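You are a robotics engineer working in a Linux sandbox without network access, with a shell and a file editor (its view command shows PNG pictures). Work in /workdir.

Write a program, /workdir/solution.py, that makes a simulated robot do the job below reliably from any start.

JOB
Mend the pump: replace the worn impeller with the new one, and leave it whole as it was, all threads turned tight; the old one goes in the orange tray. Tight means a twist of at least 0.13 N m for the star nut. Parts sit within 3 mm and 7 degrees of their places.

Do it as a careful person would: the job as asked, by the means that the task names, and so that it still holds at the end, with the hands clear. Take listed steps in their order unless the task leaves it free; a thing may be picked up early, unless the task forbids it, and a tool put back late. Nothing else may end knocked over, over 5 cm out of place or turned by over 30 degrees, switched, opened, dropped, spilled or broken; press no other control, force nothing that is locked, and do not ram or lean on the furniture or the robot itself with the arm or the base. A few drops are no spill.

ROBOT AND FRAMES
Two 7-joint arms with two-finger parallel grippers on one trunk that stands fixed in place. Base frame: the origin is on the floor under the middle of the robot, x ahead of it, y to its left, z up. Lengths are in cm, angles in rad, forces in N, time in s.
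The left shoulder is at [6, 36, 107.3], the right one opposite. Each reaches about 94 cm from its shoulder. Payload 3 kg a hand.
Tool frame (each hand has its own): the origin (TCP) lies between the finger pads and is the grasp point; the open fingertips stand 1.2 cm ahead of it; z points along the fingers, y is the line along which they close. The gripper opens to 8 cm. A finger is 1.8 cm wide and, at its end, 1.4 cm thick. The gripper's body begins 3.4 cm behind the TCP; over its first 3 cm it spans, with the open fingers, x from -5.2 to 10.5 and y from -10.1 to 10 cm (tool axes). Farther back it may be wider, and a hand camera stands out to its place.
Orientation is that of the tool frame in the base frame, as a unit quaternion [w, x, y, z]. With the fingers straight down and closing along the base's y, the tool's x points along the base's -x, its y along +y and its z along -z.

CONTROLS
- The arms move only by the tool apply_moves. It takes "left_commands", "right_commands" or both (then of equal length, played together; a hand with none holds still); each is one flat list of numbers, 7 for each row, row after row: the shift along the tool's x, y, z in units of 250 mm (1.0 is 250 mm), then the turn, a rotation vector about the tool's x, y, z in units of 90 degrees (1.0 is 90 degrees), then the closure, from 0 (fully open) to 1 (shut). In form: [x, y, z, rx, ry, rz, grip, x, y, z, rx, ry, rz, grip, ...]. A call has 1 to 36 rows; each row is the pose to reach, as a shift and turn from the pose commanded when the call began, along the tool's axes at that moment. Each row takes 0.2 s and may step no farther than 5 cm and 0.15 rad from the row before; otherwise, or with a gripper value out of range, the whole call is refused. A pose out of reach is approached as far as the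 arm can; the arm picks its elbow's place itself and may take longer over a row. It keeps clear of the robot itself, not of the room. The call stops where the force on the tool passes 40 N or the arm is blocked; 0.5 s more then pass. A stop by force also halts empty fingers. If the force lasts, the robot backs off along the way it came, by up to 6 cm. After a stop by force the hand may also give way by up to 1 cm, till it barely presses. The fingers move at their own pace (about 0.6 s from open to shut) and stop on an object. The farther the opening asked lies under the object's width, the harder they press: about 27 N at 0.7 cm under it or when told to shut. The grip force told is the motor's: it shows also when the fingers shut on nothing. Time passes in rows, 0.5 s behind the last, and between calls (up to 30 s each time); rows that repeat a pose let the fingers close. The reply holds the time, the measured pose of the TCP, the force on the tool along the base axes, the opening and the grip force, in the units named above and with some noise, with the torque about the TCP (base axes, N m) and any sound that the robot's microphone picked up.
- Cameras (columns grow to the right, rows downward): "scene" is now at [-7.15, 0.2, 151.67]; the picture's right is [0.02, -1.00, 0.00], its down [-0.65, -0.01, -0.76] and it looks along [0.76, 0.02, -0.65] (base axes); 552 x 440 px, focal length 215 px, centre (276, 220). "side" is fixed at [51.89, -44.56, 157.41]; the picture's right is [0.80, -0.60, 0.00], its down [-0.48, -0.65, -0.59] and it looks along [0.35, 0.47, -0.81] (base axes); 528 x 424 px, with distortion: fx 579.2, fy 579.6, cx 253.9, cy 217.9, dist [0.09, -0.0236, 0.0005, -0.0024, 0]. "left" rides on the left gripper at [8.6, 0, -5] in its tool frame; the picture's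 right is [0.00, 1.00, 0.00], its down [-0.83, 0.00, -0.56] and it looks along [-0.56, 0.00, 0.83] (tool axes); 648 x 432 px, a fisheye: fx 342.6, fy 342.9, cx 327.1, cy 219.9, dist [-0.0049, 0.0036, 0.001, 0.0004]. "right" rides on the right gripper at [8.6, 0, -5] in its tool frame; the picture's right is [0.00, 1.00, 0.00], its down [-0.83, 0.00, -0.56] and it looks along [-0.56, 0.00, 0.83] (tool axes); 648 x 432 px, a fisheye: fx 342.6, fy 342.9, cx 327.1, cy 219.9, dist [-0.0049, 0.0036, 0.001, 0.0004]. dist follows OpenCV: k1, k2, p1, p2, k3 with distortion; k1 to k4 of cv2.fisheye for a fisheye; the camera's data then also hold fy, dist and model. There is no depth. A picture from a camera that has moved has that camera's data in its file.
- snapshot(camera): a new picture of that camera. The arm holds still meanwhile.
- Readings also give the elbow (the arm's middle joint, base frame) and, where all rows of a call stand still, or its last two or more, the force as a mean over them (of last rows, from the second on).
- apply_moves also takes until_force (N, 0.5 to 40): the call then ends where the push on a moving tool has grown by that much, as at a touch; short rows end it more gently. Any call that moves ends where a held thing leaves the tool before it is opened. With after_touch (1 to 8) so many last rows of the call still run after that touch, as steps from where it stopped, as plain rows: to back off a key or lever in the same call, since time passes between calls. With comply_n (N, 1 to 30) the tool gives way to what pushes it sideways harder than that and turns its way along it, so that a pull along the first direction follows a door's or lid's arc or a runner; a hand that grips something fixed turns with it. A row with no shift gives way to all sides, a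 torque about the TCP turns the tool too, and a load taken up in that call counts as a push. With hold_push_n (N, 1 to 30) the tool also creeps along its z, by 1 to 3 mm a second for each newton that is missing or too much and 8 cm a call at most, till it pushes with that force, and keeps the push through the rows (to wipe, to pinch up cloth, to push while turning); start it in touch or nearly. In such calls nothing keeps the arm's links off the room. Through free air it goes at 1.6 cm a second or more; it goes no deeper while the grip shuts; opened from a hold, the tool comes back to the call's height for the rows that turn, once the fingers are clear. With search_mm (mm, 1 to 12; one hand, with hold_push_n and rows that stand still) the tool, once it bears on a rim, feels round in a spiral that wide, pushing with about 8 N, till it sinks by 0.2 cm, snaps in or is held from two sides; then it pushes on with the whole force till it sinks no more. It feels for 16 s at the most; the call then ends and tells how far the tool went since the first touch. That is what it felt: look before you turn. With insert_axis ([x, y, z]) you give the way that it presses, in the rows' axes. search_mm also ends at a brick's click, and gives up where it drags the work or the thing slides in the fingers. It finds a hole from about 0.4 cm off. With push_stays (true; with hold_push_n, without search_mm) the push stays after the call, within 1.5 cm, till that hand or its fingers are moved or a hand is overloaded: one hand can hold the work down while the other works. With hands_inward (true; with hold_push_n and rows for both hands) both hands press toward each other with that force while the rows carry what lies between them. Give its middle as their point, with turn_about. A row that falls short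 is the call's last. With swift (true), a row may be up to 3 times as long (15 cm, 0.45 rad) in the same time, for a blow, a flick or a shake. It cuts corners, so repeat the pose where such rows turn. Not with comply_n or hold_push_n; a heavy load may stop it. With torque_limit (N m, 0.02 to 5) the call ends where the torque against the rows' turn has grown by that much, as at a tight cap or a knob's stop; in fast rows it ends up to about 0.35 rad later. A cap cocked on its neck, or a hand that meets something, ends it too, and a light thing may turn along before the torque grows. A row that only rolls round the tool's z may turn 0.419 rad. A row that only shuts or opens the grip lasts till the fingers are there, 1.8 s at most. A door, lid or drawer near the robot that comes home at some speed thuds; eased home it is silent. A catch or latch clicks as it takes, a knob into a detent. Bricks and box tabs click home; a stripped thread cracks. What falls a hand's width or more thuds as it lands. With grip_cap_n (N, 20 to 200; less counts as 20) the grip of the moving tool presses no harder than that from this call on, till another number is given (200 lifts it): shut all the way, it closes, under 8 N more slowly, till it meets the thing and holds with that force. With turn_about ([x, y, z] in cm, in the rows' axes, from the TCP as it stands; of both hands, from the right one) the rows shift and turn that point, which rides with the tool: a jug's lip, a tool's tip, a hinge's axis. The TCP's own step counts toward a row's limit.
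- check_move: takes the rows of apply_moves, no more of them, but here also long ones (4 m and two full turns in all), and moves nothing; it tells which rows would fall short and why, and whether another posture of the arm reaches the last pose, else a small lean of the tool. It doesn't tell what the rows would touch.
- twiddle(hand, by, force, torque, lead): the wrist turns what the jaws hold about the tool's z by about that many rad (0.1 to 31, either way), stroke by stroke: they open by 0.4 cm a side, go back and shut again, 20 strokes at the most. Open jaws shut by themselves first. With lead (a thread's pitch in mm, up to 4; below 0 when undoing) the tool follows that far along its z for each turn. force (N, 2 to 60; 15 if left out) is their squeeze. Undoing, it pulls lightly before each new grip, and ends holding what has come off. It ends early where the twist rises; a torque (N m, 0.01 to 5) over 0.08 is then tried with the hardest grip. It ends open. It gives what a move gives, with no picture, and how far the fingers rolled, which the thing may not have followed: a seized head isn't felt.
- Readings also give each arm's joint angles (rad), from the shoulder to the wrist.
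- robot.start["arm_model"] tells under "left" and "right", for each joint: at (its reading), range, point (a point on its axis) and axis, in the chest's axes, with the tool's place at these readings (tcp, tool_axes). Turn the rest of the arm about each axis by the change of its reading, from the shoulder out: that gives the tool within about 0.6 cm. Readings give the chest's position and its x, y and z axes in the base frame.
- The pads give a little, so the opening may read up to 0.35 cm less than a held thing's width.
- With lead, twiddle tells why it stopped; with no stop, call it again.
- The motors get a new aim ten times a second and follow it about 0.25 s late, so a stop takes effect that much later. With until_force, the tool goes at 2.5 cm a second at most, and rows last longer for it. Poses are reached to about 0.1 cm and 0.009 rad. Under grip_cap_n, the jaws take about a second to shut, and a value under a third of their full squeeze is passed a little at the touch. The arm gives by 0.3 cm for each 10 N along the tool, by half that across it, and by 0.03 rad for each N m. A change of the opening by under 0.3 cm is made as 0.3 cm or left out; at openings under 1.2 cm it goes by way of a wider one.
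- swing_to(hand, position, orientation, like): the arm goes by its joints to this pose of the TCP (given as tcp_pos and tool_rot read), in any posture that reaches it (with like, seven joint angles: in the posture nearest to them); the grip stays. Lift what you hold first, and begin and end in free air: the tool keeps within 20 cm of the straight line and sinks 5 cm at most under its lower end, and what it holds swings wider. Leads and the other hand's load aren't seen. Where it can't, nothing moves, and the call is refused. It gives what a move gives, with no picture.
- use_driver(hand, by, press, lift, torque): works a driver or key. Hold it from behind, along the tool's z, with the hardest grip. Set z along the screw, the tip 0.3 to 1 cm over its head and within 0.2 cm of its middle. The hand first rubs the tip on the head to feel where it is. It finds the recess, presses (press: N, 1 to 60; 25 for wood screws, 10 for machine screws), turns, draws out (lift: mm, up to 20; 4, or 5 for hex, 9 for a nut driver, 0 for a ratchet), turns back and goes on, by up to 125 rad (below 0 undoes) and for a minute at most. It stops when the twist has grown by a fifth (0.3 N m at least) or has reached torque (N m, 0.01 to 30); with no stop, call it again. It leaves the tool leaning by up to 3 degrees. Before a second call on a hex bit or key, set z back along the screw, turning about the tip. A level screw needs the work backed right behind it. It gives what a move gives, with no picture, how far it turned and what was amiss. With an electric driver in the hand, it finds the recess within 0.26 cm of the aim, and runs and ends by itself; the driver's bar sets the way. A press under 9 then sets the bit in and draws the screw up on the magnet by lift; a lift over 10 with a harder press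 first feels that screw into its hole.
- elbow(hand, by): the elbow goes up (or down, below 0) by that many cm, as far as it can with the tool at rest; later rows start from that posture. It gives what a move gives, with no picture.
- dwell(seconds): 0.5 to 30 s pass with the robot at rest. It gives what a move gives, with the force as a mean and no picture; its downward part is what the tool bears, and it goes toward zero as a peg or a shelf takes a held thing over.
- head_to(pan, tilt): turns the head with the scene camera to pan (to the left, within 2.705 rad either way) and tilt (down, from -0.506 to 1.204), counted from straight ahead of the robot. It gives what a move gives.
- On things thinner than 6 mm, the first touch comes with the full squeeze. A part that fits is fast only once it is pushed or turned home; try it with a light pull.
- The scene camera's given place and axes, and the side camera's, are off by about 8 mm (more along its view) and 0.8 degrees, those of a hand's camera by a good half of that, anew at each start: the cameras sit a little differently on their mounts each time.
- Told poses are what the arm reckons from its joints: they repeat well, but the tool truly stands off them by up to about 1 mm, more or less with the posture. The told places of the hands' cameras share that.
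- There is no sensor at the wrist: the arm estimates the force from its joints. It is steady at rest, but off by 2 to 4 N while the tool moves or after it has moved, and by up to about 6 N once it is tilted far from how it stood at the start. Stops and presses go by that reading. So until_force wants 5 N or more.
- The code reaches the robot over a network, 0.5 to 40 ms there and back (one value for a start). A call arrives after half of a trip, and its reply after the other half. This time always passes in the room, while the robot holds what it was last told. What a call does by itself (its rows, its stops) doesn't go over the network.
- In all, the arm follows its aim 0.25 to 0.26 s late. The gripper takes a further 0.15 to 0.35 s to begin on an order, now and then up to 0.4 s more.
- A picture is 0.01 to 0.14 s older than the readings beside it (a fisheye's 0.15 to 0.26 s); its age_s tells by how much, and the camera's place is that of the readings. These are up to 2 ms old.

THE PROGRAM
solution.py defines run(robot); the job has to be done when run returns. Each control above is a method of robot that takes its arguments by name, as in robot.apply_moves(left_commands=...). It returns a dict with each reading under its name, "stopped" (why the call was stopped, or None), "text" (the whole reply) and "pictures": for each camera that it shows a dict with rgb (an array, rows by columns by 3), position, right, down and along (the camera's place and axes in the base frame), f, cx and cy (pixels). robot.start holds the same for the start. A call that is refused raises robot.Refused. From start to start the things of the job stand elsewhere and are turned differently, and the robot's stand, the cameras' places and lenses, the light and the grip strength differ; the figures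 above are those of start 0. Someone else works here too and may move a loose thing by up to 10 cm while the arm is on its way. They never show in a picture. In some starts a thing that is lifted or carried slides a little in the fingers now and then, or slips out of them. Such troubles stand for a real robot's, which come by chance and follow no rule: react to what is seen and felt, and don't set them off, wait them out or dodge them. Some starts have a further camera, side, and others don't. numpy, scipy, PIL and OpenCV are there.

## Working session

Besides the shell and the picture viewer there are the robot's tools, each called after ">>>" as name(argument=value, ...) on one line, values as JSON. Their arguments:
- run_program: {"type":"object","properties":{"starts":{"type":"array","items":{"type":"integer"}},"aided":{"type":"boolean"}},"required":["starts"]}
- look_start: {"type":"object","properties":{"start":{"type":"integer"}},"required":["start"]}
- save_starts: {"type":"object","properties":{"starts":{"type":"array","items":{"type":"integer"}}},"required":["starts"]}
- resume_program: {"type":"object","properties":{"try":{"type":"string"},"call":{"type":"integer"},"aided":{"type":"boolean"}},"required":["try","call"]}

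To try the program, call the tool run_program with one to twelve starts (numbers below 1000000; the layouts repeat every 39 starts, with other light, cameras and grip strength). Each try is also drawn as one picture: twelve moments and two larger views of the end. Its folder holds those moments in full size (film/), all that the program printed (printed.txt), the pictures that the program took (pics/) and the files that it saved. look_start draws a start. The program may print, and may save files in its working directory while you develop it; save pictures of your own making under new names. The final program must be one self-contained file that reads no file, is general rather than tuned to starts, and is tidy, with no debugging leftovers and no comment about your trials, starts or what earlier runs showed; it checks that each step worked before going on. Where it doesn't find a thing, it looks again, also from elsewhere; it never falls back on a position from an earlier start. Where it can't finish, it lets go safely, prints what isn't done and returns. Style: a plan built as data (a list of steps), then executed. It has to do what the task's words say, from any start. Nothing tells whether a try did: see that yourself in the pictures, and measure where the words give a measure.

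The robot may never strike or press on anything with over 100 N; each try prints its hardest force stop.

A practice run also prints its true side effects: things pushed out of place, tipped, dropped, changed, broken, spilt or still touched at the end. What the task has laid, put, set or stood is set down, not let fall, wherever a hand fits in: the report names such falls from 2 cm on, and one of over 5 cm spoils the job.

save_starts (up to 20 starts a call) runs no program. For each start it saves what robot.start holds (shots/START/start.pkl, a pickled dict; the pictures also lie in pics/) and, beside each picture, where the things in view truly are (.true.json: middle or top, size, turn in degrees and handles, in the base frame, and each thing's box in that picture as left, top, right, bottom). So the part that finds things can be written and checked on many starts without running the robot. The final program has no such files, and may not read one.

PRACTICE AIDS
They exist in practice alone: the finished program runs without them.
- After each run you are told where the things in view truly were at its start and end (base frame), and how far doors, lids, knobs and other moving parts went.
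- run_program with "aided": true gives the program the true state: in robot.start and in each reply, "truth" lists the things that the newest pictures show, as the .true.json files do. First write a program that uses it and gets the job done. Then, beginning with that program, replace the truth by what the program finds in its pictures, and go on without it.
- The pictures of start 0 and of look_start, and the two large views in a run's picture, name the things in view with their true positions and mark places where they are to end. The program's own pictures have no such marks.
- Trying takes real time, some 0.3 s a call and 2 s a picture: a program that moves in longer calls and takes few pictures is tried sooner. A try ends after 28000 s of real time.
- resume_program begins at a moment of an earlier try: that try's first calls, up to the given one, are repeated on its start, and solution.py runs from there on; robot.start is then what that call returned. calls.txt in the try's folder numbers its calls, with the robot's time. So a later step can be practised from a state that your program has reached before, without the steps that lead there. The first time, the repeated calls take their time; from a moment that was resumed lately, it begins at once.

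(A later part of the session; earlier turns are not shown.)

```bash
cd /workdir && wc -l dev/src/*.py && cat dev/src/a_geom.py dev/src/b_parts.py
```

```text
  198 dev/src/a_geom.py
  106 dev/src/b_parts.py
  244 dev/src/c_view.py
  176 dev/src/d_bench.py
  126 dev/src/e_hand.py
   80 dev/src/f_plan.py
  435 dev/src/g_job.py
 1365 total
"""Mend the drain pump: swap the worn impeller for the new one.

The hand cameras find the parts by colour and then by fitting their known shapes
to the edges in the picture. PLAN, at the end, lists the steps of the job.

Lengths are in cm, angles in rad, forces in N. A pose is a 4 x 4 matrix. A part's
own frame has its origin in the middle of its foot and z up along its axis; the
pump's frame lies on the flange, with x toward the stud opposite the outlet.
"""
import copy
import itertools
import math
from dataclasses import dataclass
from functools import lru_cache
from math import radians

import cv2
import numpy as np
from scipy.ndimage import map_coordinates
from scipy.spatial import KDTree
from scipy.spatial.transform import Rotation

UP = np.array([0.0, 0.0, 1.0])


class Trouble(Exception):
    """Something did not go as the step expected."""


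# ---------------------------------------------------------------- geometry

def spin(vector):
    return Rotation.from_rotvec(np.array(vector, float)).as_matrix()


def rotvec(matrix):
    return Rotation.from_matrix(matrix).as_rotvec()


def pose(position=(0, 0, 0), rotation=None):
    result = np.eye(4)
    result[:3, 3] = position
    if rotation is not None:
        result[:3, :3] = rotation
    return result


def upright(position, yaw=0.0):
    return pose(position, spin(yaw * UP))


def downward(position, yaw=0.0, pitch=0.0):
    """A tool pose with the fingers down; pitch leans them away from the camera."""
    return pose(position, spin(yaw * UP) @ spin((0, math.pi - pitch, 0)))


def apply(frame, points):
    return np.asarray(points, float) @ frame[:3, :3].T + frame[:3, 3]


def invert(frame):
    return pose(-frame[:3, :3].T @ frame[:3, 3], frame[:3, :3].T)


def shifted(frame, offset):
    return pose(frame[:3, 3] + offset, frame[:3, :3])


def raised(frame, height):
    return shifted(frame, height * UP)


def turned(frame, yaw):
    """The frame turned about the upright line through its origin."""
    return pose(frame[:3, 3], spin(yaw * UP) @ frame[:3, :3])


def nudged(frame, change):
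    """The frame moved by a small shift and turn along its own axes."""
    return frame @ pose(change[:3], spin(change[3:]))


def heading(frame):
    return math.atan2(-frame[0, 1], frame[1, 1])


def wrap(angle):
    return (angle + math.pi) % math.tau - math.pi


def apart(first, second):
    """Level distance between two poses."""
    return float(np.linalg.norm(first[:2, 3] - second[:2, 3]))


class Prism:
    """A solid whose section is a rounded rectangle: a box, a cylinder or a tray.

    rims says which ends show their outer edge, bores gives the radius of a hole in
    each end, and one that is not drawn has no edges to look for. A shape is a list
    of prisms.
    """

    def __init__(self, z0, z1, radius=0.0, half=(0.0, 0.0), at=(0.0, 0.0), frame=np.eye(4),
                 rims=(True, True), bores=(0.0, 0.0), drawn=True):
        self.frame = frame @ pose((*at, 0))
        self.back = invert(self.frame)
        self.ends, self.radius, self.half = (z0, z1), radius, np.array(half, float)
        self.rims, self.bores, self.drawn = rims, bores, drawn
        count = max(int(16 * self.half.max() + 13 * radius), 16)
        rings = [self.ring(z, count)[0] for z in np.linspace(z0, z1, int(2 * (z1 - z0)) + 2)]
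        self.hull = np.vstack([rings[0], rings[-1]])
        shrink = [] if bores[1] else np.linspace(0, 1, count // 6, endpoint=False)
        self.skin = np.vstack(rings + [rings[-1] * (part, part, 1) for part in shrink])

    def ring(self, z, count, radius=None):
        """Points round the section at height z and their tangents, in its own frame."""
        radius = self.radius if radius is None else radius
        if not self.half.any():
            angle = (np.arange(count) + 0.5) * math.tau / count
            out = np.column_stack([np.cos(angle), np.sin(angle)])
            flat = radius * out
        else:
            along = np.linspace(-1, 1, max(count // 4, 2))
            side = np.column_stack([np.ones_like(along), along])
            quarter = np.array([[0, 1], [-1, 0]])
            turns = [np.linalg.matrix_power(quarter, k) for k in range(4)]
            out = np.vstack([np.tile(turn[0], (len(along), 1)) for turn in turns])
            flat = np.vstack([side @ turn for turn in turns]) * self.half + radius * out
        level = np.zeros(len(flat))
        return (np.column_stack([flat, level + z]),
                np.column_stack([-out[:, 1], out[:, 0], level]))

    def outside(self, points):
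        """Signed distances of points beyond its sides and beyond its ends."""
        x, y, z = np.moveaxis(apply(self.back, points), -1, 0)
        x, y = np.abs(x) - self.half[0], np.abs(y) - self.half[1]
        side = np.hypot(np.maximum(x, 0), np.maximum(y, 0)) + np.minimum(np.maximum(x, y), 0)
        return side - self.radius, np.maximum(self.ends[0] - z, z - self.ends[1])

    def distance(self, points):
        """Signed distance of points from its surface."""
        side, end = self.outside(points)
        return (np.hypot(np.maximum(side, 0), np.maximum(end, 0))
                + np.minimum(np.maximum(side, end), 0))

    def edges(self, eye, spacing):
        """Points and tangents of the lines that it may show to an eye."""
        eye = apply(self.back, eye)
        lines = []
        for z, rim, bore in zip(self.ends, self.rims, self.bores):
            for radius in [self.radius] * rim + [bore] * bool(bore):
                girth = math.tau * radius + 4 * self.half.sum()
                lines.append(self.ring(z, max(int(girth / spacing), 12), radius))
        span = np.linalg.norm(eye[:2])
        if not self.half.any() and span > 1.2 * self.radius:
            heights = np.arange(self.ends[0] + spacing, self.ends[1] - spacing / 2, spacing)
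            for side in (-1, 1):
                angle = math.atan2(eye[1], eye[0]) + side * math.acos(self.radius / span)
                foot = self.radius * np.array([math.cos(angle), math.sin(angle), 0])
                lines.append((foot + np.outer(heights, UP), np.tile(UP, (len(heights), 1))))
        points, tangents = map(np.vstack, zip(*lines))
        return apply(self.frame, points), tangents @ self.frame[:3, :3].T


def box(x, y, z):
    return Prism(*z, half=((x[1] - x[0]) / 2, (y[1] - y[0]) / 2), at=(sum(x) / 2, sum(y) / 2),
                 drawn=False)


def placed(shape, frame):
    moved = [copy.copy(prism) for prism in shape]
    for prism in moved:
        prism.frame = frame @ prism.frame
        prism.back = invert(prism.frame)
    return moved


def hull(shape):
    return np.vstack([apply(prism.frame, prism.hull) for prism in shape])


def skin(shape):
    return np.vstack([apply(prism.frame, prism.skin) for prism in shape])


def distance(shape, points):
    return np.min([prism.distance(points) for prism in shape], axis=0)


def hidden(shape, points, eye):
    """Which of the points the shape hides from the eye."""
    toward = eye - points
    toward /= np.linalg.norm(toward, axis=1, keepdims=True)
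    steps = np.geomspace(0.08, 14, 26)[:, None, None]
    return (distance(shape, points + steps * toward) < -0.025).any(axis=0)


# --------------------------------------------------- the things of the job

@dataclass(eq=False)
class Kind:
    """A kind of thing.

    colour lists bounds of its tints (see View.balance), width is taken where the
    fingers hold it, ledge is the height that the fingertips must stay above, and
    period is the turn after which it looks the same again (0 for a round thing).
    """
    name: str
    shape: list
    colour: list
    width: float = 0.0
    ledge: float = 0.0
    period: float = 0.0
    count: int = 1

    def yaws(self):
        return np.arange(0, self.period + 0.01, radians(12))


@dataclass(eq=False)
class Slot:
    """A part's place on the pump.

    pin is how far the shaft or studs stand above the seat, push is the force that
    takes the part home, and thread is the last of the way, which is screwed.
    """
    kinds: tuple
    seat: np.ndarray
    pin: float
    push: float = 6.0
    thread: float = 0.0


@dataclass(eq=False)
class Thing:
    """Its frame is in the pump's if it has a slot, and in the tool's while it is held."""
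    kind: Kind
    frame: np.ndarray
    slot: Slot = None


FLANGE = 4.6
THREAD_PITCH = 0.08
STUDS = [(4.2 * math.cos(radians(a)), 4.2 * math.sin(radians(a))) for a in (-125, 125, 0)]
OUTLET = pose((0, 0, 1.4), spin((0, -math.pi / 2, 0)))
TOP_RIM, NO_RIMS = (False, True), (False, False)

MOTOR = [
    Prism(-0.6, 0, 3.4), Prism(0, 0.25, 2.9, rims=TOP_RIM, bores=(0, 2.7)),
    Prism(0, 2.55, 0.29, rims=TOP_RIM),
    *[Prism(-0.6, 0, 0.75, at=at) for at in STUDS],
    *[Prism(0, 3.55, 0.24, at=at, rims=TOP_RIM) for at in STUDS],
    box((-6.1, 3.7), (-3.8, 3.8), (-FLANGE, -2.6)), box((-4.8, 2.5), (-2.6, 2.6), (-2.6, -0.6))]
HOUSING_SHAPE = [
    Prism(0, 2.7, 3.3), Prism(2.7, 4.7, 1.48, rims=TOP_RIM, bores=(0, 1.17)),
    Prism(3.0, 5.8, 0.9, frame=OUTLET, rims=NO_RIMS, bores=(0, 0.7)),
    *[Prism(0, 2.7, 0.65, at=at, bores=(0.3, 0.3)) for at in STUDS]]
IMPELLER_SHAPE = [Prism(0, 0.25, 2.2, bores=(0.3, 0)),
                  Prism(0.25, 2.02, 0.85, rims=TOP_RIM, bores=(0, 0.3))]

ANY = (-9, 9)
TRAY = Kind("orange tray", [Prism(0, 2.5, 0.8, half=(4.7, 3.7), bores=(0, 0.5))],
            [((0.68, 1.25), (-9, -0.3), ANY)], period=math.pi)
HOUSING = Kind("housing", HOUSING_SHAPE, [((0.15, 0.36), (-0.28, -0.08), ANY)],
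               width=2.95, ledge=2.7, period=math.tau)
NEW = Kind("new impeller", IMPELLER_SHAPE,
           [((0.2, 0.7), (-9, -0.55), ANY), ((0.28, 0.5), (-9, -0.27), (0.3, 9))],
           width=1.6, ledge=1.1)
WORN = Kind("worn impeller", IMPELLER_SHAPE, [((0.33, 0.7), (-0.55, -0.1), (-9, 0.3))],
            width=1.6, ledge=1.1)
KEEPER = Kind("keeper", [Prism(0.05, 1.35, 0.7, bores=(0.3, 0))],
              [((0.6, 9), (-0.22, 9), ANY), ((1.05, 9), (-0.45, 9), ANY)], width=1.3)
NUT = Kind("star nut", [Prism(0.03, 1.4, 0.97, bores=(0.24, 0.24))],
           [((0.09, 0.32), (-0.09, 0.2), (-9, 0.9)), ((0.09, 0.4), (-0.2, 0.2), (-9, -0.6)),
            ((-9, 0.4), (-0.2, 0.2), (-9, -0.95))], width=2.0, count=3)
KINDS = (TRAY, HOUSING, NEW, WORN, KEEPER, NUT)

IMPELLER_SLOT = Slot((NEW, WORN), pose(), pin=2.55)
KEEPER_SLOT = Slot((KEEPER,), pose((0, 0, 2.0)), pin=0.55, push=22.0)
HOUSING_SLOT = Slot((HOUSING,), pose(), pin=3.55)
NUT_SLOTS = [Slot((NUT,), pose((*at, 2.7)), pin=0.85, thread=0.5) for at in STUDS]
SLOTS = [IMPELLER_SLOT, KEEPER_SLOT, HOUSING_SLOT, *NUT_SLOTS]


@lru_cache(maxsize=64)
def hand_shape(gap):
    """The gripper in its tool frame: four finger boxes, the body, the camera, the wrist."""
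    half = gap / 2
    spans = [((half, half + 1.4), 0.9, (-1.1, 1.2)), ((half + 0.5, half + 2.4), 1.1, (-3.4, -1.1))]
    fingers = [box((-x, x), sorted(side * v for v in y), z) for y, x, z in spans for side in (-1, 1)]
    return fingers + [box((-2.2, 2.2), (-10.2, 10.2), (-7, -3.4)),
                      box((-3.2, 3.2), (-10.4, 10.4), (-13, -7)),
                      box((-5.4, -2.2), (-1.8, 1.8), (-10, -3.9)),
                      box((7.2, 11.2), (-1.5, 1.5), (-10, -4.2)),
                      Prism(-28, -13, 6.0)]


def grasp(kind, frame, yaw, pitch):
    """The tool pose that holds a standing part with the fingertips just above its ledge."""
    fingertips = 1.2 * math.cos(pitch) + 0.9 * abs(math.sin(pitch))
    return downward(frame[:3, 3] + (kind.ledge + 0.25 + fingertips) * UP, yaw, pitch)
```

```bash
cd /workdir && cat dev/src/c_view.py dev/src/d_bench.py
```

```text
# ------------------------------------------------------------------ vision

class View:
    """A picture, the camera that took it, and the pixels that are covered in it."""

    def __init__(self, picture, mount=np.eye(4)):
        axes = np.column_stack([picture[key] for key in ("right", "down", "along")])
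        self.told = pose(picture["position"], spin(rotvec(axes)))
        self.camera = self.told @ mount
        self.rgb = picture["rgb"].astype(np.float32)
        self.size = np.array(self.rgb.shape[1::-1])
        self.focal = np.array([picture["f"], picture.get("fy", picture["f"])])
        self.middle = np.array([picture["cx"], picture["cy"]])
        self.fisheye = picture.get("model") == "fisheye"
        self.bend = np.r_[picture["dist"][::-1], 1.0] if self.fisheye else None
        self.grid = np.dstack(np.meshgrid(*map(np.arange, self.size)))
        self.covered = np.linalg.norm(self.grid - self.middle, axis=2) > 0.52 * self.size[0]
        soft = cv2.GaussianBlur(self.rgb, (0, 0), 1.0) + 4
        red, green, blue = np.moveaxis(np.log(soft), 2, 0)
        self.tints = np.dstack([red - green, blue - green, np.log(soft.mean(axis=2))])

    def lens(self, points):
        """Pixels of points given in the camera's frame."""
        off = np.maximum(np.hypot(points[..., 0], points[..., 1]), 1e-9)
        angle = np.arctan2(off, points[..., 2])
        if self.fisheye:
            radius = angle * np.polyval(self.bend, angle ** 2)
        else:
            radius = np.tan(np.minimum(angle, 1.5))
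        return points[..., :2] * (radius / off)[..., None] * self.focal + self.middle

    def pixels(self, points):
        return self.lens(apply(invert(self.camera), points))

    def ground(self, pixels, height):
        """Where the rays through pixels meet a level plane."""
        flat = (np.asarray(pixels, float) - self.middle) / self.focal
        radius = np.maximum(np.linalg.norm(flat, axis=-1, keepdims=True), 1e-9)
        angle = radius / np.polyval(self.bend, radius ** 2) if self.fisheye else np.arctan(radius)
        rays = np.concatenate([flat / radius * np.sin(angle), np.cos(angle)], axis=-1)
        rays = rays @ self.camera[:3, :3].T
        eye = self.camera[:3, 3]
        return eye + rays * (height - eye[2]) / np.minimum(rays[..., 2:], -0.02)

    def silhouette(self, shape):
        mask = np.zeros(self.rgb.shape[:2], np.uint8)
        for prism in shape:
            corners = np.round(self.pixels(hull([prism])) * 8).astype(np.int32)
            cv2.fillConvexPoly(mask, cv2.convexHull(corners), 1, shift=3)
        return mask.astype(bool)

    def without(self, mask):
        """The same view with more of it covered."""
        view = copy.copy(self)
        view.covered = self.covered | mask
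        return view

    def behind(self, shape, margin=4):
        return self.without(grown(self.silhouette(shape), margin))

    def clear(self, pixels, margin=4):
        """Which pixels lie in the picture and are not covered."""
        inside = ((pixels >= margin) & (pixels < self.size - 1 - margin)).all(axis=-1)
        column, row = np.clip(np.round(pixels), 0, self.size - 1).astype(int).T
        return inside & ~self.covered[row, column]

    def shows(self, shape):
        """The share of a shape that is in sight."""
        return self.clear(self.pixels(skin(shape))).mean()

    def marks(self, colour):
        """The clear pixels whose tints lie within a colour's bounds."""
        mask = sum(cv2.inRange(self.tints, *np.array(bounds, float).T) // 255 for bounds in colour)
        return (cv2.morphologyEx(mask, cv2.MORPH_OPEN, np.ones((3, 3))) > 0) & ~self.covered

    def balance(self, board):
        """Count the tints (log of red/green, blue/green and brightness) from the board's.

        board marks the pixels that look toward it; it is the least red thing there.
        """
        tints = self.tints[board & ~self.covered]
        if len(tints):
            teal = tints[:, 0] < np.percentile(tints[:, 0], 20) + 0.1
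            self.tints = self.tints - np.median(tints[teal], axis=0)

    def tones(self):
        """The picture as brightness and two stressed colour differences."""
        red, green, blue = np.moveaxis(cv2.GaussianBlur(self.rgb, (0, 0), 0.6), 2, 0)
        return np.stack([(red + green + blue) / 3, red - green, 0.7 * (green - blue)])


def grown(mask, by):
    return cv2.dilate(mask.astype(np.uint8), np.ones((2 * by + 1,) * 2, np.uint8)).astype(bool)


def blobs(mask, least=20):
    """The connected patches of a mask, largest first."""
    count, labels, stats, _ = cv2.connectedComponentsWithStats(mask.astype(np.uint8))
    areas = stats[:, cv2.CC_STAT_AREA]
    order = sorted(range(1, count), key=lambda label: -areas[label])
    return [labels == label for label in order[:8] if areas[label] >= least]


def centroid(mask):
    moments = cv2.moments(mask.astype(np.uint8))
    return np.array([moments["m10"], moments["m01"]]) / moments["m00"]


def find_board(view, level):
    """The blue-green job board as a flat prism, or None if it is not all in the picture."""
    for redness in (-0.1, -0.05, -0.15, 0.0):
        for blob in blobs(view.marks([((-0.7, redness), (-0.2, 0.25), (2.7, 9))]), 1000):
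            points = view.ground(view.grid[blob], level)[:, :2].astype(np.float32)
            middle, size, angle = cv2.minAreaRect(points)
            if 25 < min(size) < 35 and 58 < max(size) < 74:
                yaw = radians(angle + 90 * (size[0] > size[1]))
                return Prism(-1, 0, half=np.sort(size) / 2,
                             frame=upright((*middle, level), wrap(2 * yaw) / 2))
    return None


def settle(view, marks, shape, frame):
    """Slide a shape over the marked pixels; gives how well it covers them, and where."""
    height = hull(placed(shape, frame))[:, 2].mean()
    for _ in range(4):
        inner = view.silhouette(placed(shape, frame)) & ~view.covered
        near = grown(inner, 2 + int(0.25 * math.sqrt(inner.sum()))) & marks
        if not near.any():
            return 0.0, frame
        here, there = view.ground([centroid(inner), centroid(near)], height)
        frame = shifted(frame, there - here)
        if np.linalg.norm(there - here) < 0.1:
            break
    return (inner & near).sum() / (inner | near).sum(), frame


def explain(view, marks, blob, kind, height):
    """The pose, standing at that height, in which a kind best explains a blob."""
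    middle = hull(kind.shape)[:, 2].mean()
    foot = view.ground(centroid(blob), height + middle) - middle * UP
    expected = view.silhouette(placed(kind.shape, pose(foot))).sum()
    if not 0.3 * expected < blob.sum() < 3 * expected:
        return 0.0, None
    return max((settle(view, marks, kind.shape, upright(foot, yaw)) for yaw in kind.yaws()),
               key=lambda found: found[0])


class Sighting:
    """A shape's edges as matched in one view. Poses here are in the camera's frame."""

    def __init__(self, view, shape):
        self.view, self.shape, self.tones = view, shape, view.tones()

    def outline(self, frame):
        eye = invert(frame)[:3, 3]
        spacing = 2.5 * np.linalg.norm(eye) / self.view.focal[0]
        lines = [prism.edges(eye, spacing) for prism in self.shape if prism.drawn]
        points, tangents = map(np.vstack, zip(*lines))
        pixels = self.view.lens(apply(frame, points))
        run = self.view.lens(apply(frame, points + 0.01 * tangents)) - pixels
        run /= np.maximum(np.linalg.norm(run, axis=1, keepdims=True), 1e-9)
        keep = self.view.clear(pixels) & ~hidden(self.shape, points, eye)
        self.points, self.normals = points[keep], run[keep] @ [[0, 1], [-1, 0]]
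        return pixels[keep]

    def slide(self, pixels, reach):
        """The shift of the whole outline that best lines it up with the picture's edges."""
        rows, columns = np.gradient(self.tones, axis=(1, 2))
        slope = columns + 1j * rows
        field = (slope ** 2).sum(axis=0) / ((np.abs(slope) ** 2).sum(axis=0) + 9)
        field = cv2.GaussianBlur(np.dstack([field.real, field.imag]), (0, 0), 1.2)
        field = np.pad(field, ((reach, reach), (reach, reach), (0, 0)))
        twice = (self.normals @ [1, 1j]) ** 2
        score = np.zeros((2 * reach + 1,) * 2)
        for (column, row), way in zip(np.round(pixels).astype(int), twice):
            patch = field[row:row + 2 * reach + 1, column:column + 2 * reach + 1]
            score += patch[..., 0] * way.real + patch[..., 1] * way.imag
        return np.array(np.unravel_index(score.argmax(), score.shape))[::-1] - reach

    def match(self, frame, reach, slide=0):
        """Look across each outline point for the picture's edge."""
        pixels = self.outline(frame)
        if slide:
            pixels = pixels + self.slide(pixels, slide)
        offsets = np.arange(-reach - 1.5, reach + 1.75, 0.5)
        across = pixels[:, None] + offsets[:, None] * self.normals[:, None]
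        run = (self.normals @ [[0, 1], [-1, 0]])[:, None]
        grid = np.stack([across - 1.2 * run, across, across + 1.2 * run])
        profile = np.stack([map_coordinates(tone, [grid[..., 1], grid[..., 0]], order=1,
                                            mode="nearest").mean(axis=0) for tone in self.tones])
        step = np.linalg.norm(profile[..., 4:] - profile[..., :-4], axis=0)
        left, centre, right = step[:, :-2], step[:, 1:-1], step[:, 2:]
        offsets = offsets[3:-3]
        merit = (centre >= left) * (centre > right) * centre / (centre + 12)
        merit = merit * np.exp(-(offsets / reach) ** 2) * (centre > 3.5)
        best = np.arange(len(pixels)), merit.argmax(axis=1)
        curve = np.minimum(left - 2 * centre + right, -1e-6)[best]
        found = offsets[best[1]] + np.clip(0.25 * (left - right)[best] / curve, -0.3, 0.3)
        self.targets = pixels + found[:, None] * self.normals
        self.weights = (merit[best] > 0) * (centre / (centre + 8))[best]

    def misses(self, frame):
        return ((self.view.lens(apply(frame, self.points)) - self.targets) * self.normals).sum(1)


def fit(sightings, frames, spread, slide=0):
    """Find the numbers x for which frames(x) lays each shape on its picture's edges.

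    spread is how far each number may be expected from 0. Returns x and, for each
    sighting, the share of its outline that was found.
    """
    spread = np.asarray(spread, float)
    x = np.zeros(len(spread))

    def misses(at):
        return np.concatenate([s.misses(f) for s, f in zip(sightings, frames(at))])

    for stage, reach in enumerate((5, 4, 2.5, 2)):
        for sighting, frame in zip(sightings, frames(x)):
            sighting.match(frame, reach, slide * (stage == 0))
        strength = np.concatenate([s.weights for s in sightings])
        for scale in [30] * bool(slide and stage == 0) + [reach / 2, reach / 3, reach / 3]:
            now = misses(x)
            slope = np.column_stack([(misses(x + 1e-4 * unit) - now) / 1e-4
                                     for unit in np.eye(len(x))])
            weight = 0.3 * strength / (1 + (now / scale) ** 2) ** 2
            x -= np.linalg.solve(slope.T * weight @ slope + np.diag(spread ** -2.0),
                                 slope.T * weight @ now + x / spread ** 2)
    return x, [((np.abs(s.misses(f)) < 1.2) & (s.weights > 0)).sum() / max(len(s.points), 20)
               for s, f in zip(sightings, frames(x))]


def fit_standing(view, shape, frame, spread, slide):
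    """Refine where a shape stands (x, y, z, yaw); gives the share found and the pose."""
    def moved(x):
        return turned(shifted(frame, x[:3]), x[3])

    x, (share,) = fit([Sighting(view, shape)], lambda x: [invert(view.camera) @ moved(x)],
                      spread, slide)
    return share, moved(x)


# ------------------------------------------------- what is known of the bench

class Bench:
    """The board, the pump and the things on them, as last seen."""

    def __init__(self):
        self.level = 75.0
        self.board = None
        self.pump = None
        self.things = []

    def where(self, thing):
        return self.pump @ thing.frame if thing.slot else thing.frame

    def solid(self, thing):
        return placed(thing.kind.shape, self.where(thing))

    def in_slot(self, slot):
        return next((thing for thing in self.things if thing.slot is slot), None)

    def loose(self, kind):
        return [thing for thing in self.things if thing.kind is kind and not thing.slot]

    def pump_shape(self, but=None):
        """The motor and all that is fitted to it, in the pump's frame."""
        fitted = [thing for thing in self.things if thing.slot and thing is not but]
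        return MOTOR + [prism for thing in fitted for prism in placed(thing.kind.shape, thing.frame)]

    def floor(self, frame):
        """The height at which a thing stands there: on the board or in the tray."""
        inside = any(distance(self.solid(tray), (*frame[:2, 3], self.level + 1)) < 0
                     for tray in self.loose(TRAY))
        return self.level + 0.4 * inside

    def missing(self, held=None):
        """The kinds of which a thing is not accounted for."""
        return [kind for kind in KINDS
                if sum(thing.kind is kind for thing in self.things) + (kind is held) < kind.count]

    def on_board(self, view):
        """Balance the view's tints on the board; gives it with only the board left clear."""
        board = self.board.outside(view.ground(view.grid, self.level))[0] < -0.6
        view.balance(board)
        return view.without(~board)

    def find_pump(self, view):
        """Find the whole pump by its housing; True if it is in the view."""
        board = self.on_board(view)
        marks = board.marks(HOUSING.colour)
        found = [explain(board, marks, blob, HOUSING, self.level + FLANGE) for blob in blobs(marks)]
        score, frame = max(found, key=lambda pair: pair[0], default=(0, None))
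        if score < 0.45:
            return False
        self.things = [Thing(slot.kinds[-1], slot.seat, slot) for slot in SLOTS]
        fits = [fit_standing(view, self.pump_shape(), turned(frame, radians(turn)),
                             (1, 1, 0.01, 0.2), slide=8) for turn in (0, -120, 120)]
        share, self.pump = max(fits, key=lambda pair: pair[0])
        return share > 0.35

    def refit_pump(self, view):
        share, frame = fit_standing(view, self.pump_shape(), self.pump, (0.15, 0.15, 0.001, 0.01), 6)
        if share < 0.4:
            raise Trouble("the pump does not look as it should")
        self.pump = frame

    def in_its_slot(self, view, kind, slot):
        """The part that a view shows in a slot, at the height it has there, or None."""
        others = self.pump_shape(but=self.in_slot(slot))
        eye = apply(invert(self.pump), view.camera[:3, 3])
        marks = view.marks(kind.colour)

        def coloured(lift):
            shape = placed(kind.shape, raised(slot.seat, lift))
            points = skin(shape)
            pixels = view.pixels(apply(self.pump, points[~hidden(others + shape, points, eye)]))
            column, row = np.round(pixels[view.clear(pixels)]).astype(int).T
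            return marks[row, column].sum() / max(len(row), 20)

        lift = max(np.arange(0, slot.pin + 0.1, 0.5), key=coloured)
        if coloured(lift) < 0.5:
            return None
        share, frame = fit_standing(view, kind.shape, self.pump @ raised(slot.seat, lift),
                                    (0.04, 0.04, 0.4, 0.005), slide=10)
        lift = frame[2, 3] - (self.pump @ slot.seat)[2, 3]
        return Thing(kind, raised(slot.seat, lift), slot) if share > 0.25 else None

    def locate(self, view, thing):
        """Measure a thing's pose in a close view."""
        if thing.slot:
            self.refit_pump(view)
            seen = self.in_its_slot(view, thing.kind, thing.slot)
            frame = seen.frame if seen else None
        else:
            share, frame = fit_standing(view, thing.kind.shape, thing.frame,
                                        (0.5, 0.5, 0.001, 0.2 if thing.kind.period else 1e-4), 14)
            frame = frame if share > 0.35 else None
        if frame is None or thing not in self.things:
            self.things = [other for other in self.things if other is not thing]
            raise Trouble(f"the {thing.kind.name} is not where it was")
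        thing.frame = frame

    def update(self, view, held=None):
        """Bring the list of loose things up to date with a view."""
        view = self.on_board(view).behind(placed(self.pump_shape(), self.pump), 6)
        for kind in KINDS:
            count = kind.count - sum(thing.kind is kind for thing in self.things if thing.slot)
            seen, unseen = self.spot(view, kind)
            others = [thing for thing in self.things if thing.slot or thing.kind is not kind]
            self.things = others + (seen + unseen)[:count - (kind is held)]
            if kind is not TRAY:
                view = view.behind([prism for thing in seen for prism in self.solid(thing)], 2)

    def spot(self, view, kind):
        """Things of a kind that a view shows, and known ones that are out of its sight."""
        seen, unseen = [], []
        marks = view.marks(kind.colour)
        for thing in self.loose(kind):
            if view.shows(self.solid(thing)) < 0.7:
                unseen.append(thing)
                continue
            score, frame = settle(view, marks, kind.shape, thing.frame)
            if score > 0.65:
                thing.frame = frame if apart(frame, thing.frame) > 0.6 else thing.frame
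                seen.append(thing)
                marks = marks & ~grown(view.silhouette(placed(kind.shape, frame)), 3)
        found = [explain(view, marks, blob, kind, self.level) for blob in blobs(marks)]
        for score, frame in sorted(found, key=lambda pair: -pair[0]):
            if score > 0.55 and view.shows(placed(kind.shape, frame)) > 0.6:
                if kind is not TRAY:
                    frame[2, 3] = self.floor(frame)
                same = [thing for thing in unseen if apart(thing.frame, frame) < 2.5]
                unseen = [thing for thing in unseen if thing not in same]
                seen.append(same[0] if same else Thing(kind, frame))
                seen[-1].frame = frame
        return seen, unseen

    def obstacles(self, but=None):
        """Points on all that stands on the board."""
        loose = [self.solid(thing) for thing in self.things if not thing.slot and thing is not but]
        return skin(sum(loose, placed(self.pump_shape(but), self.pump)))

    def room(self, solid, points, below):
        """How far a solid keeps from the points, other than those well below it.

        There is no room in the board, nor behind it, where the leaflet stands.
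        """
        corners = hull(solid)
        lowest = corners[:, 2].min()
        behind = apply(self.board.back, corners)[:, 0].max() - self.board.half[0]
        if lowest < self.level + 0.1 or behind > 6:
            return 0.0
        return distance(solid, points[points[:, 2] > lowest - below]).min(initial=9.0)

    def free_spots(self, kind, hands):
        """Places on the board that the hands reach, near the pump and away from the tray."""
        steps = [np.arange(-half, half, 1.5) for half in self.board.half]
        spots = apply(self.board.frame, [(x, y, 0) for x, y in itertools.product(*steps)])
        spots[:, 2] = self.level
        facing = upright((0, 0, 0), heading(self.pump))
        feet = spots[:, None] + hull(placed(kind.shape, facing))[::5]
        free = self.board.outside(feet)[0].max(axis=1) < -2.5
        for points, margin in ((self.obstacles(), 3), (skin(placed(MOTOR, self.pump)), 5.5)):
            gaps, _ = KDTree(points[:, :2]).query(feet[..., :2], distance_upper_bound=margin)
            free &= gaps.min(axis=1) > margin
        spots = [shifted(facing, spot) for spot in spots[free]
                 if all(hand.reaches(downward(spot)) for hand in hands)]
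        trays = [tray.frame for tray in self.loose(TRAY)]
        return sorted(spots, key=lambda spot: apart(spot, self.pump)
                      - 0.5 * sum(apart(spot, tray) for tray in trays))[:24:2]

    def tray_spots(self):
        """Places for an impeller in the tray, its middle first."""
        offsets = sorted(itertools.product((0, -2.2, 2.2), (0, -1.2, 1.2)), key=np.linalg.norm)
        return [tray.frame @ pose((x, y, 0.4)) for tray in self.loose(TRAY) for x, y in offsets]
```

```bash
cd /workdir && cat dev/src/e_hand.py dev/src/f_plan.py
```

```text
# ------------------------------------------------------------------- a hand

class Hand:
    """One arm with its gripper and camera."""

    def __init__(self, robot, side):
        self.robot, self.side = robot, side
        start = robot.start
        self.shoulder = (np.array(start["arm_model"][side]["point"][0]) @ start["chest axes"]
                         + start["chest position"])
        self.outward = 1 if side == "left" else -1
        self.rest = downward(self.shoulder + (39, 2 * self.outward, -2))
        self.read(start)
        self.eye = apply(invert(self.tool), start["pictures"][side]["position"])
        self.opening = self.gap
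        self.mount, self.calibrated = np.eye(4), False
        self.load, self.firm = None, True

    def read(self, reply):
        position, (w, x, y, z), self.gap, self.torque = (
            reply[f"{self.side}_{key}"] for key in ("tcp_pos", "tool_rot", "finger_gap", "torque"))
        self.tool = pose(position, Rotation.from_quat((x, y, z, w)).as_matrix())
        self.stopped = reply["stopped"]

    def bearing(self, frame):
        """The heading from the shoulder to a pose."""
        x, y, _ = frame[:3, 3] - self.shoulder
        return math.atan2(y, x)

    def middle_roll(self, frame):
        """The tool's heading there with the wrist in the middle of its range."""
        return self.bearing(frame) - self.outward * radians(45)

    def roll(self, tool):
        """The tool's heading, counted the way the wrist can go."""
        middle = self.middle_roll(tool)
        return middle + wrap(heading(tool) - middle)

    def overreach(self, tool):
        """How much too far the wrist would be from the shoulder."""
        axis = tool[:3, 2]
        wrist = tool[:3, 3] - 20.7 * axis - self.shoulder
        along = wrist @ axis
        return math.hypot(np.linalg.norm(wrist - along * axis) - 8.8, along) - 70.8

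    def reaches(self, tool):
        return (self.overreach(tool) < 0
                and abs(self.roll(tool) - self.middle_roll(tool)) < radians(145))

    def within_reach(self, tool):
        """The pose, drawn toward the shoulder as far as it has to be."""
        bearing = self.bearing(tool)
        excess = max(self.overreach(tool) - 0.3, 0)
        return shifted(tool, -excess * np.array([math.cos(bearing), math.sin(bearing), 0]))

    def holds(self, kind):
        return self.opening == 0 and kind.width - 0.45 < self.gap < kind.width + 0.35

    def shape(self):
        """All that moves with the tool, with room for empty fingers to open."""
        if self.load:
            return hand_shape(self.load.kind.width) + placed(self.load.kind.shape, self.load.frame)
        return [box((-1.1, 1.1), (-6.4, 6.4), (-3.4, 1.2))] + hand_shape(0)[4:]

    def line(self, start, goal, step):
        """Tool poses at most a step apart from start to goal."""
        first, last = self.roll(start), self.roll(goal)
        lean = turned(start, -first)[:3, :3]
        change = rotvec(lean.T @ turned(goal, -last)[:3, :3])
        way = goal[:3, 3] - start[:3, 3]
        count = 1 + int(max(np.linalg.norm(way) / step,
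                            (abs(last - first) + np.linalg.norm(change)) / 0.13))
        return [self.within_reach(turned(pose(start[:3, 3] + part * way, lean @ spin(part * change)),
                                         first + part * (last - first)))
                for part in np.arange(1, count + 1) / count]

    def play(self, rows, **options):
        """Run rows of (pose from the tool as it stands, opening); False if they were stopped."""
        numbers = [[*step[:3, 3] / 25, *rotvec(step[:3, :3]) / radians(90), 1 - min(opening, 8) / 8]
                   for step, opening in rows]
        commands = {f"{self.side}_commands": np.ravel(numbers).tolist()}
        self.read(self.robot.apply_moves(**commands, **options))
        self.opening = rows[-1][1]
        if self.load and not self.holds(self.load.kind):
            name, self.load = self.load.kind.name, None
            raise Trouble(f"the {name} has slipped out of the fingers")
        return not self.stopped

    def follow(self, path, **options):
        """Go through tool poses; False if it was stopped."""
        return all(self.play([(invert(self.tool) @ tool, self.opening) for tool in path[at:at + 20]],
                             **options) for at in range(0, len(path), 20))

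    def move(self, *goals):
        """Go through free air by straight lines, and come to rest."""
        step = 2.0 if self.load else 3.5
        path = sum((self.line(*leg, step) for leg in zip((self.tool, *goals), goals)), [])
        if not self.follow(path + [goals[-1]] * 2):
            raise Trouble(f"the {self.side} hand was stopped: {self.stopped}")
        if np.linalg.norm(self.tool[:3, 3] - goals[-1][:3, 3]) > 0.6:
            raise Trouble(f"the {self.side} hand fell short")

    def feel(self, goal, step, force=6):
        """Go straight toward a pose until something resists; gives the way that is left."""
        self.follow(self.line(self.tool, goal, step), until_force=force)
        return np.linalg.norm(goal[:3, 3] - self.tool[:3, 3])

    def jaws(self, opening):
        self.play([(np.eye(4), opening)])

    def turn(self, angle, count):
        """Steps that turn the tool about the upright line through its TCP."""
        axis = UP @ self.tool[:3, :3]
        return [pose(rotation=spin(axis * angle * part / count)) for part in range(count + 1)]

    def twist(self):
        """The torque on the resting tool about the upright."""
        self.read(self.robot.dwell(seconds=0.5))
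        return self.torque[2]

    def look(self):
        picture = self.robot.snapshot(camera=self.side)["pictures"][self.side]
        fingers = placed(hand_shape(round(self.gap, 1))[:4], self.tool)
        return View(picture, self.mount).behind(fingers, 5)


# -------------------------------------------------- choosing poses and routes

HOVER = 4.0
PLAY = 0.9
STROKE_OPENING = 2.45
YAWS = np.radians(np.arange(-180, 180, 10))
PITCHES = np.radians((0, 11, -11, 22, -22, 27, -33, -44))


def ranked(bench, hand, tools, kind, but=None):
    """Those of the tool poses that the hand can take, the roomiest and easiest first."""
    points, shape = bench.obstacles(but), hand_shape(kind.width + PLAY)
    tools = [tool for tool in tools if hand.reaches(tool) and hand.reaches(raised(tool, HOVER))]
    rooms = [bench.room(placed(shape, tool), points, 0.15) for tool in tools]
    merits = [(min(room, 1.2) - 0.25 * abs(hand.roll(tool) - hand.bearing(tool))
               - 0.15 * abs(hand.roll(tool) - hand.roll(hand.tool)), tool)
              for room, tool in zip(rooms, tools) if room > 0.25]
    return [tool for _, tool in sorted(merits, key=lambda pair: -pair[0])]


def placing(bench, hand, load, targets, but=None):
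    """The best tool pose that stands a held part on the first target where it can, or None."""
    for target in targets:
        turns = [0] if load.kind.period else YAWS - heading(target @ invert(load.frame))
        tools = [turned(target, turn) @ invert(load.frame) for turn in turns]
        for tool in ranked(bench, hand, tools, load.kind, but):
            return tool
    return None


def picking(bench, hand, thing, targets):
    """The least leaning grasp that sees a thing and can take it to a target, or None."""
    kind, frame = thing.kind, bench.where(thing)
    others = placed(bench.pump_shape(but=thing), bench.pump)
    top = apply(frame, [(0, 0, kind.ledge + 1.6)])
    for pitch in PITCHES:
        tools = ranked(bench, hand, [grasp(kind, frame, yaw, pitch) for yaw in YAWS], kind, thing)
        tools = [tool for tool in tools
                 if not hidden(others, top, apply(raised(tool, HOVER), hand.eye))[0]]
        for tool in tools if kind.period else tools[:1]:
            if placing(bench, hand, Thing(kind, invert(tool) @ frame), targets, thing) is not None:
                return tool
    return None


def stroke(bench, hand, nut, way):
    """The first tool pose and the angle of a wide stroke on a nut; way is 1 to undo it."""
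    frame = raised(bench.pump @ nut.slot.seat, 0.15)
    points, shape = bench.obstacles(nut), hand_shape(STROKE_OPENING)
    notch = radians(6)
    yaws = (round(hand.middle_roll(frame) / notch) + np.arange(-24, 25)) * notch
    strokes = []
    for pitch in PITCHES[:6]:
        tools = [grasp(NUT, frame, yaw, pitch) for yaw in yaws[::way]]
        free = [hand.reaches(tool) and bench.room(placed(shape, tool), points, 0.15) > 0.2
                for tool in tools]
        for first, tool in enumerate(tools):
            notches = len(list(itertools.takewhile(bool, free[first:first + 17]))) - 1
            merit = notches - 4 * abs(pitch) - 0.2 * abs(hand.roll(tool) - hand.roll(hand.tool))
            strokes.append((merit, notches, tool))
        if max(notches for _, notches, _ in strokes) >= 14:
            break
    _, notches, tool = max(strokes, key=lambda found: found[0])
    if notches < 7:
        raise Trouble("there is no room to turn the nut")
    return tool, way * notches * notch


def route(bench, hand, goal):
    """The two poses between which the hand crosses, as low as is safe, to a goal."""
    points, shape = bench.obstacles(), hand.shape()
    lowest = bench.level + (0 if hand.load else 7)
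    for height in np.arange(lowest, bench.level + 32, 1.0):
        start, end = (raised(tool, max(height - tool[2, 3], 0)) for tool in (hand.tool, goal))
        if all(bench.room(placed(shape, tool), points, 0.7) > 0.7
               for tool in [start, end] + hand.line(start, end, 1.5)):
            return start, end
    raise Trouble("there is no way past the things on the board")
```

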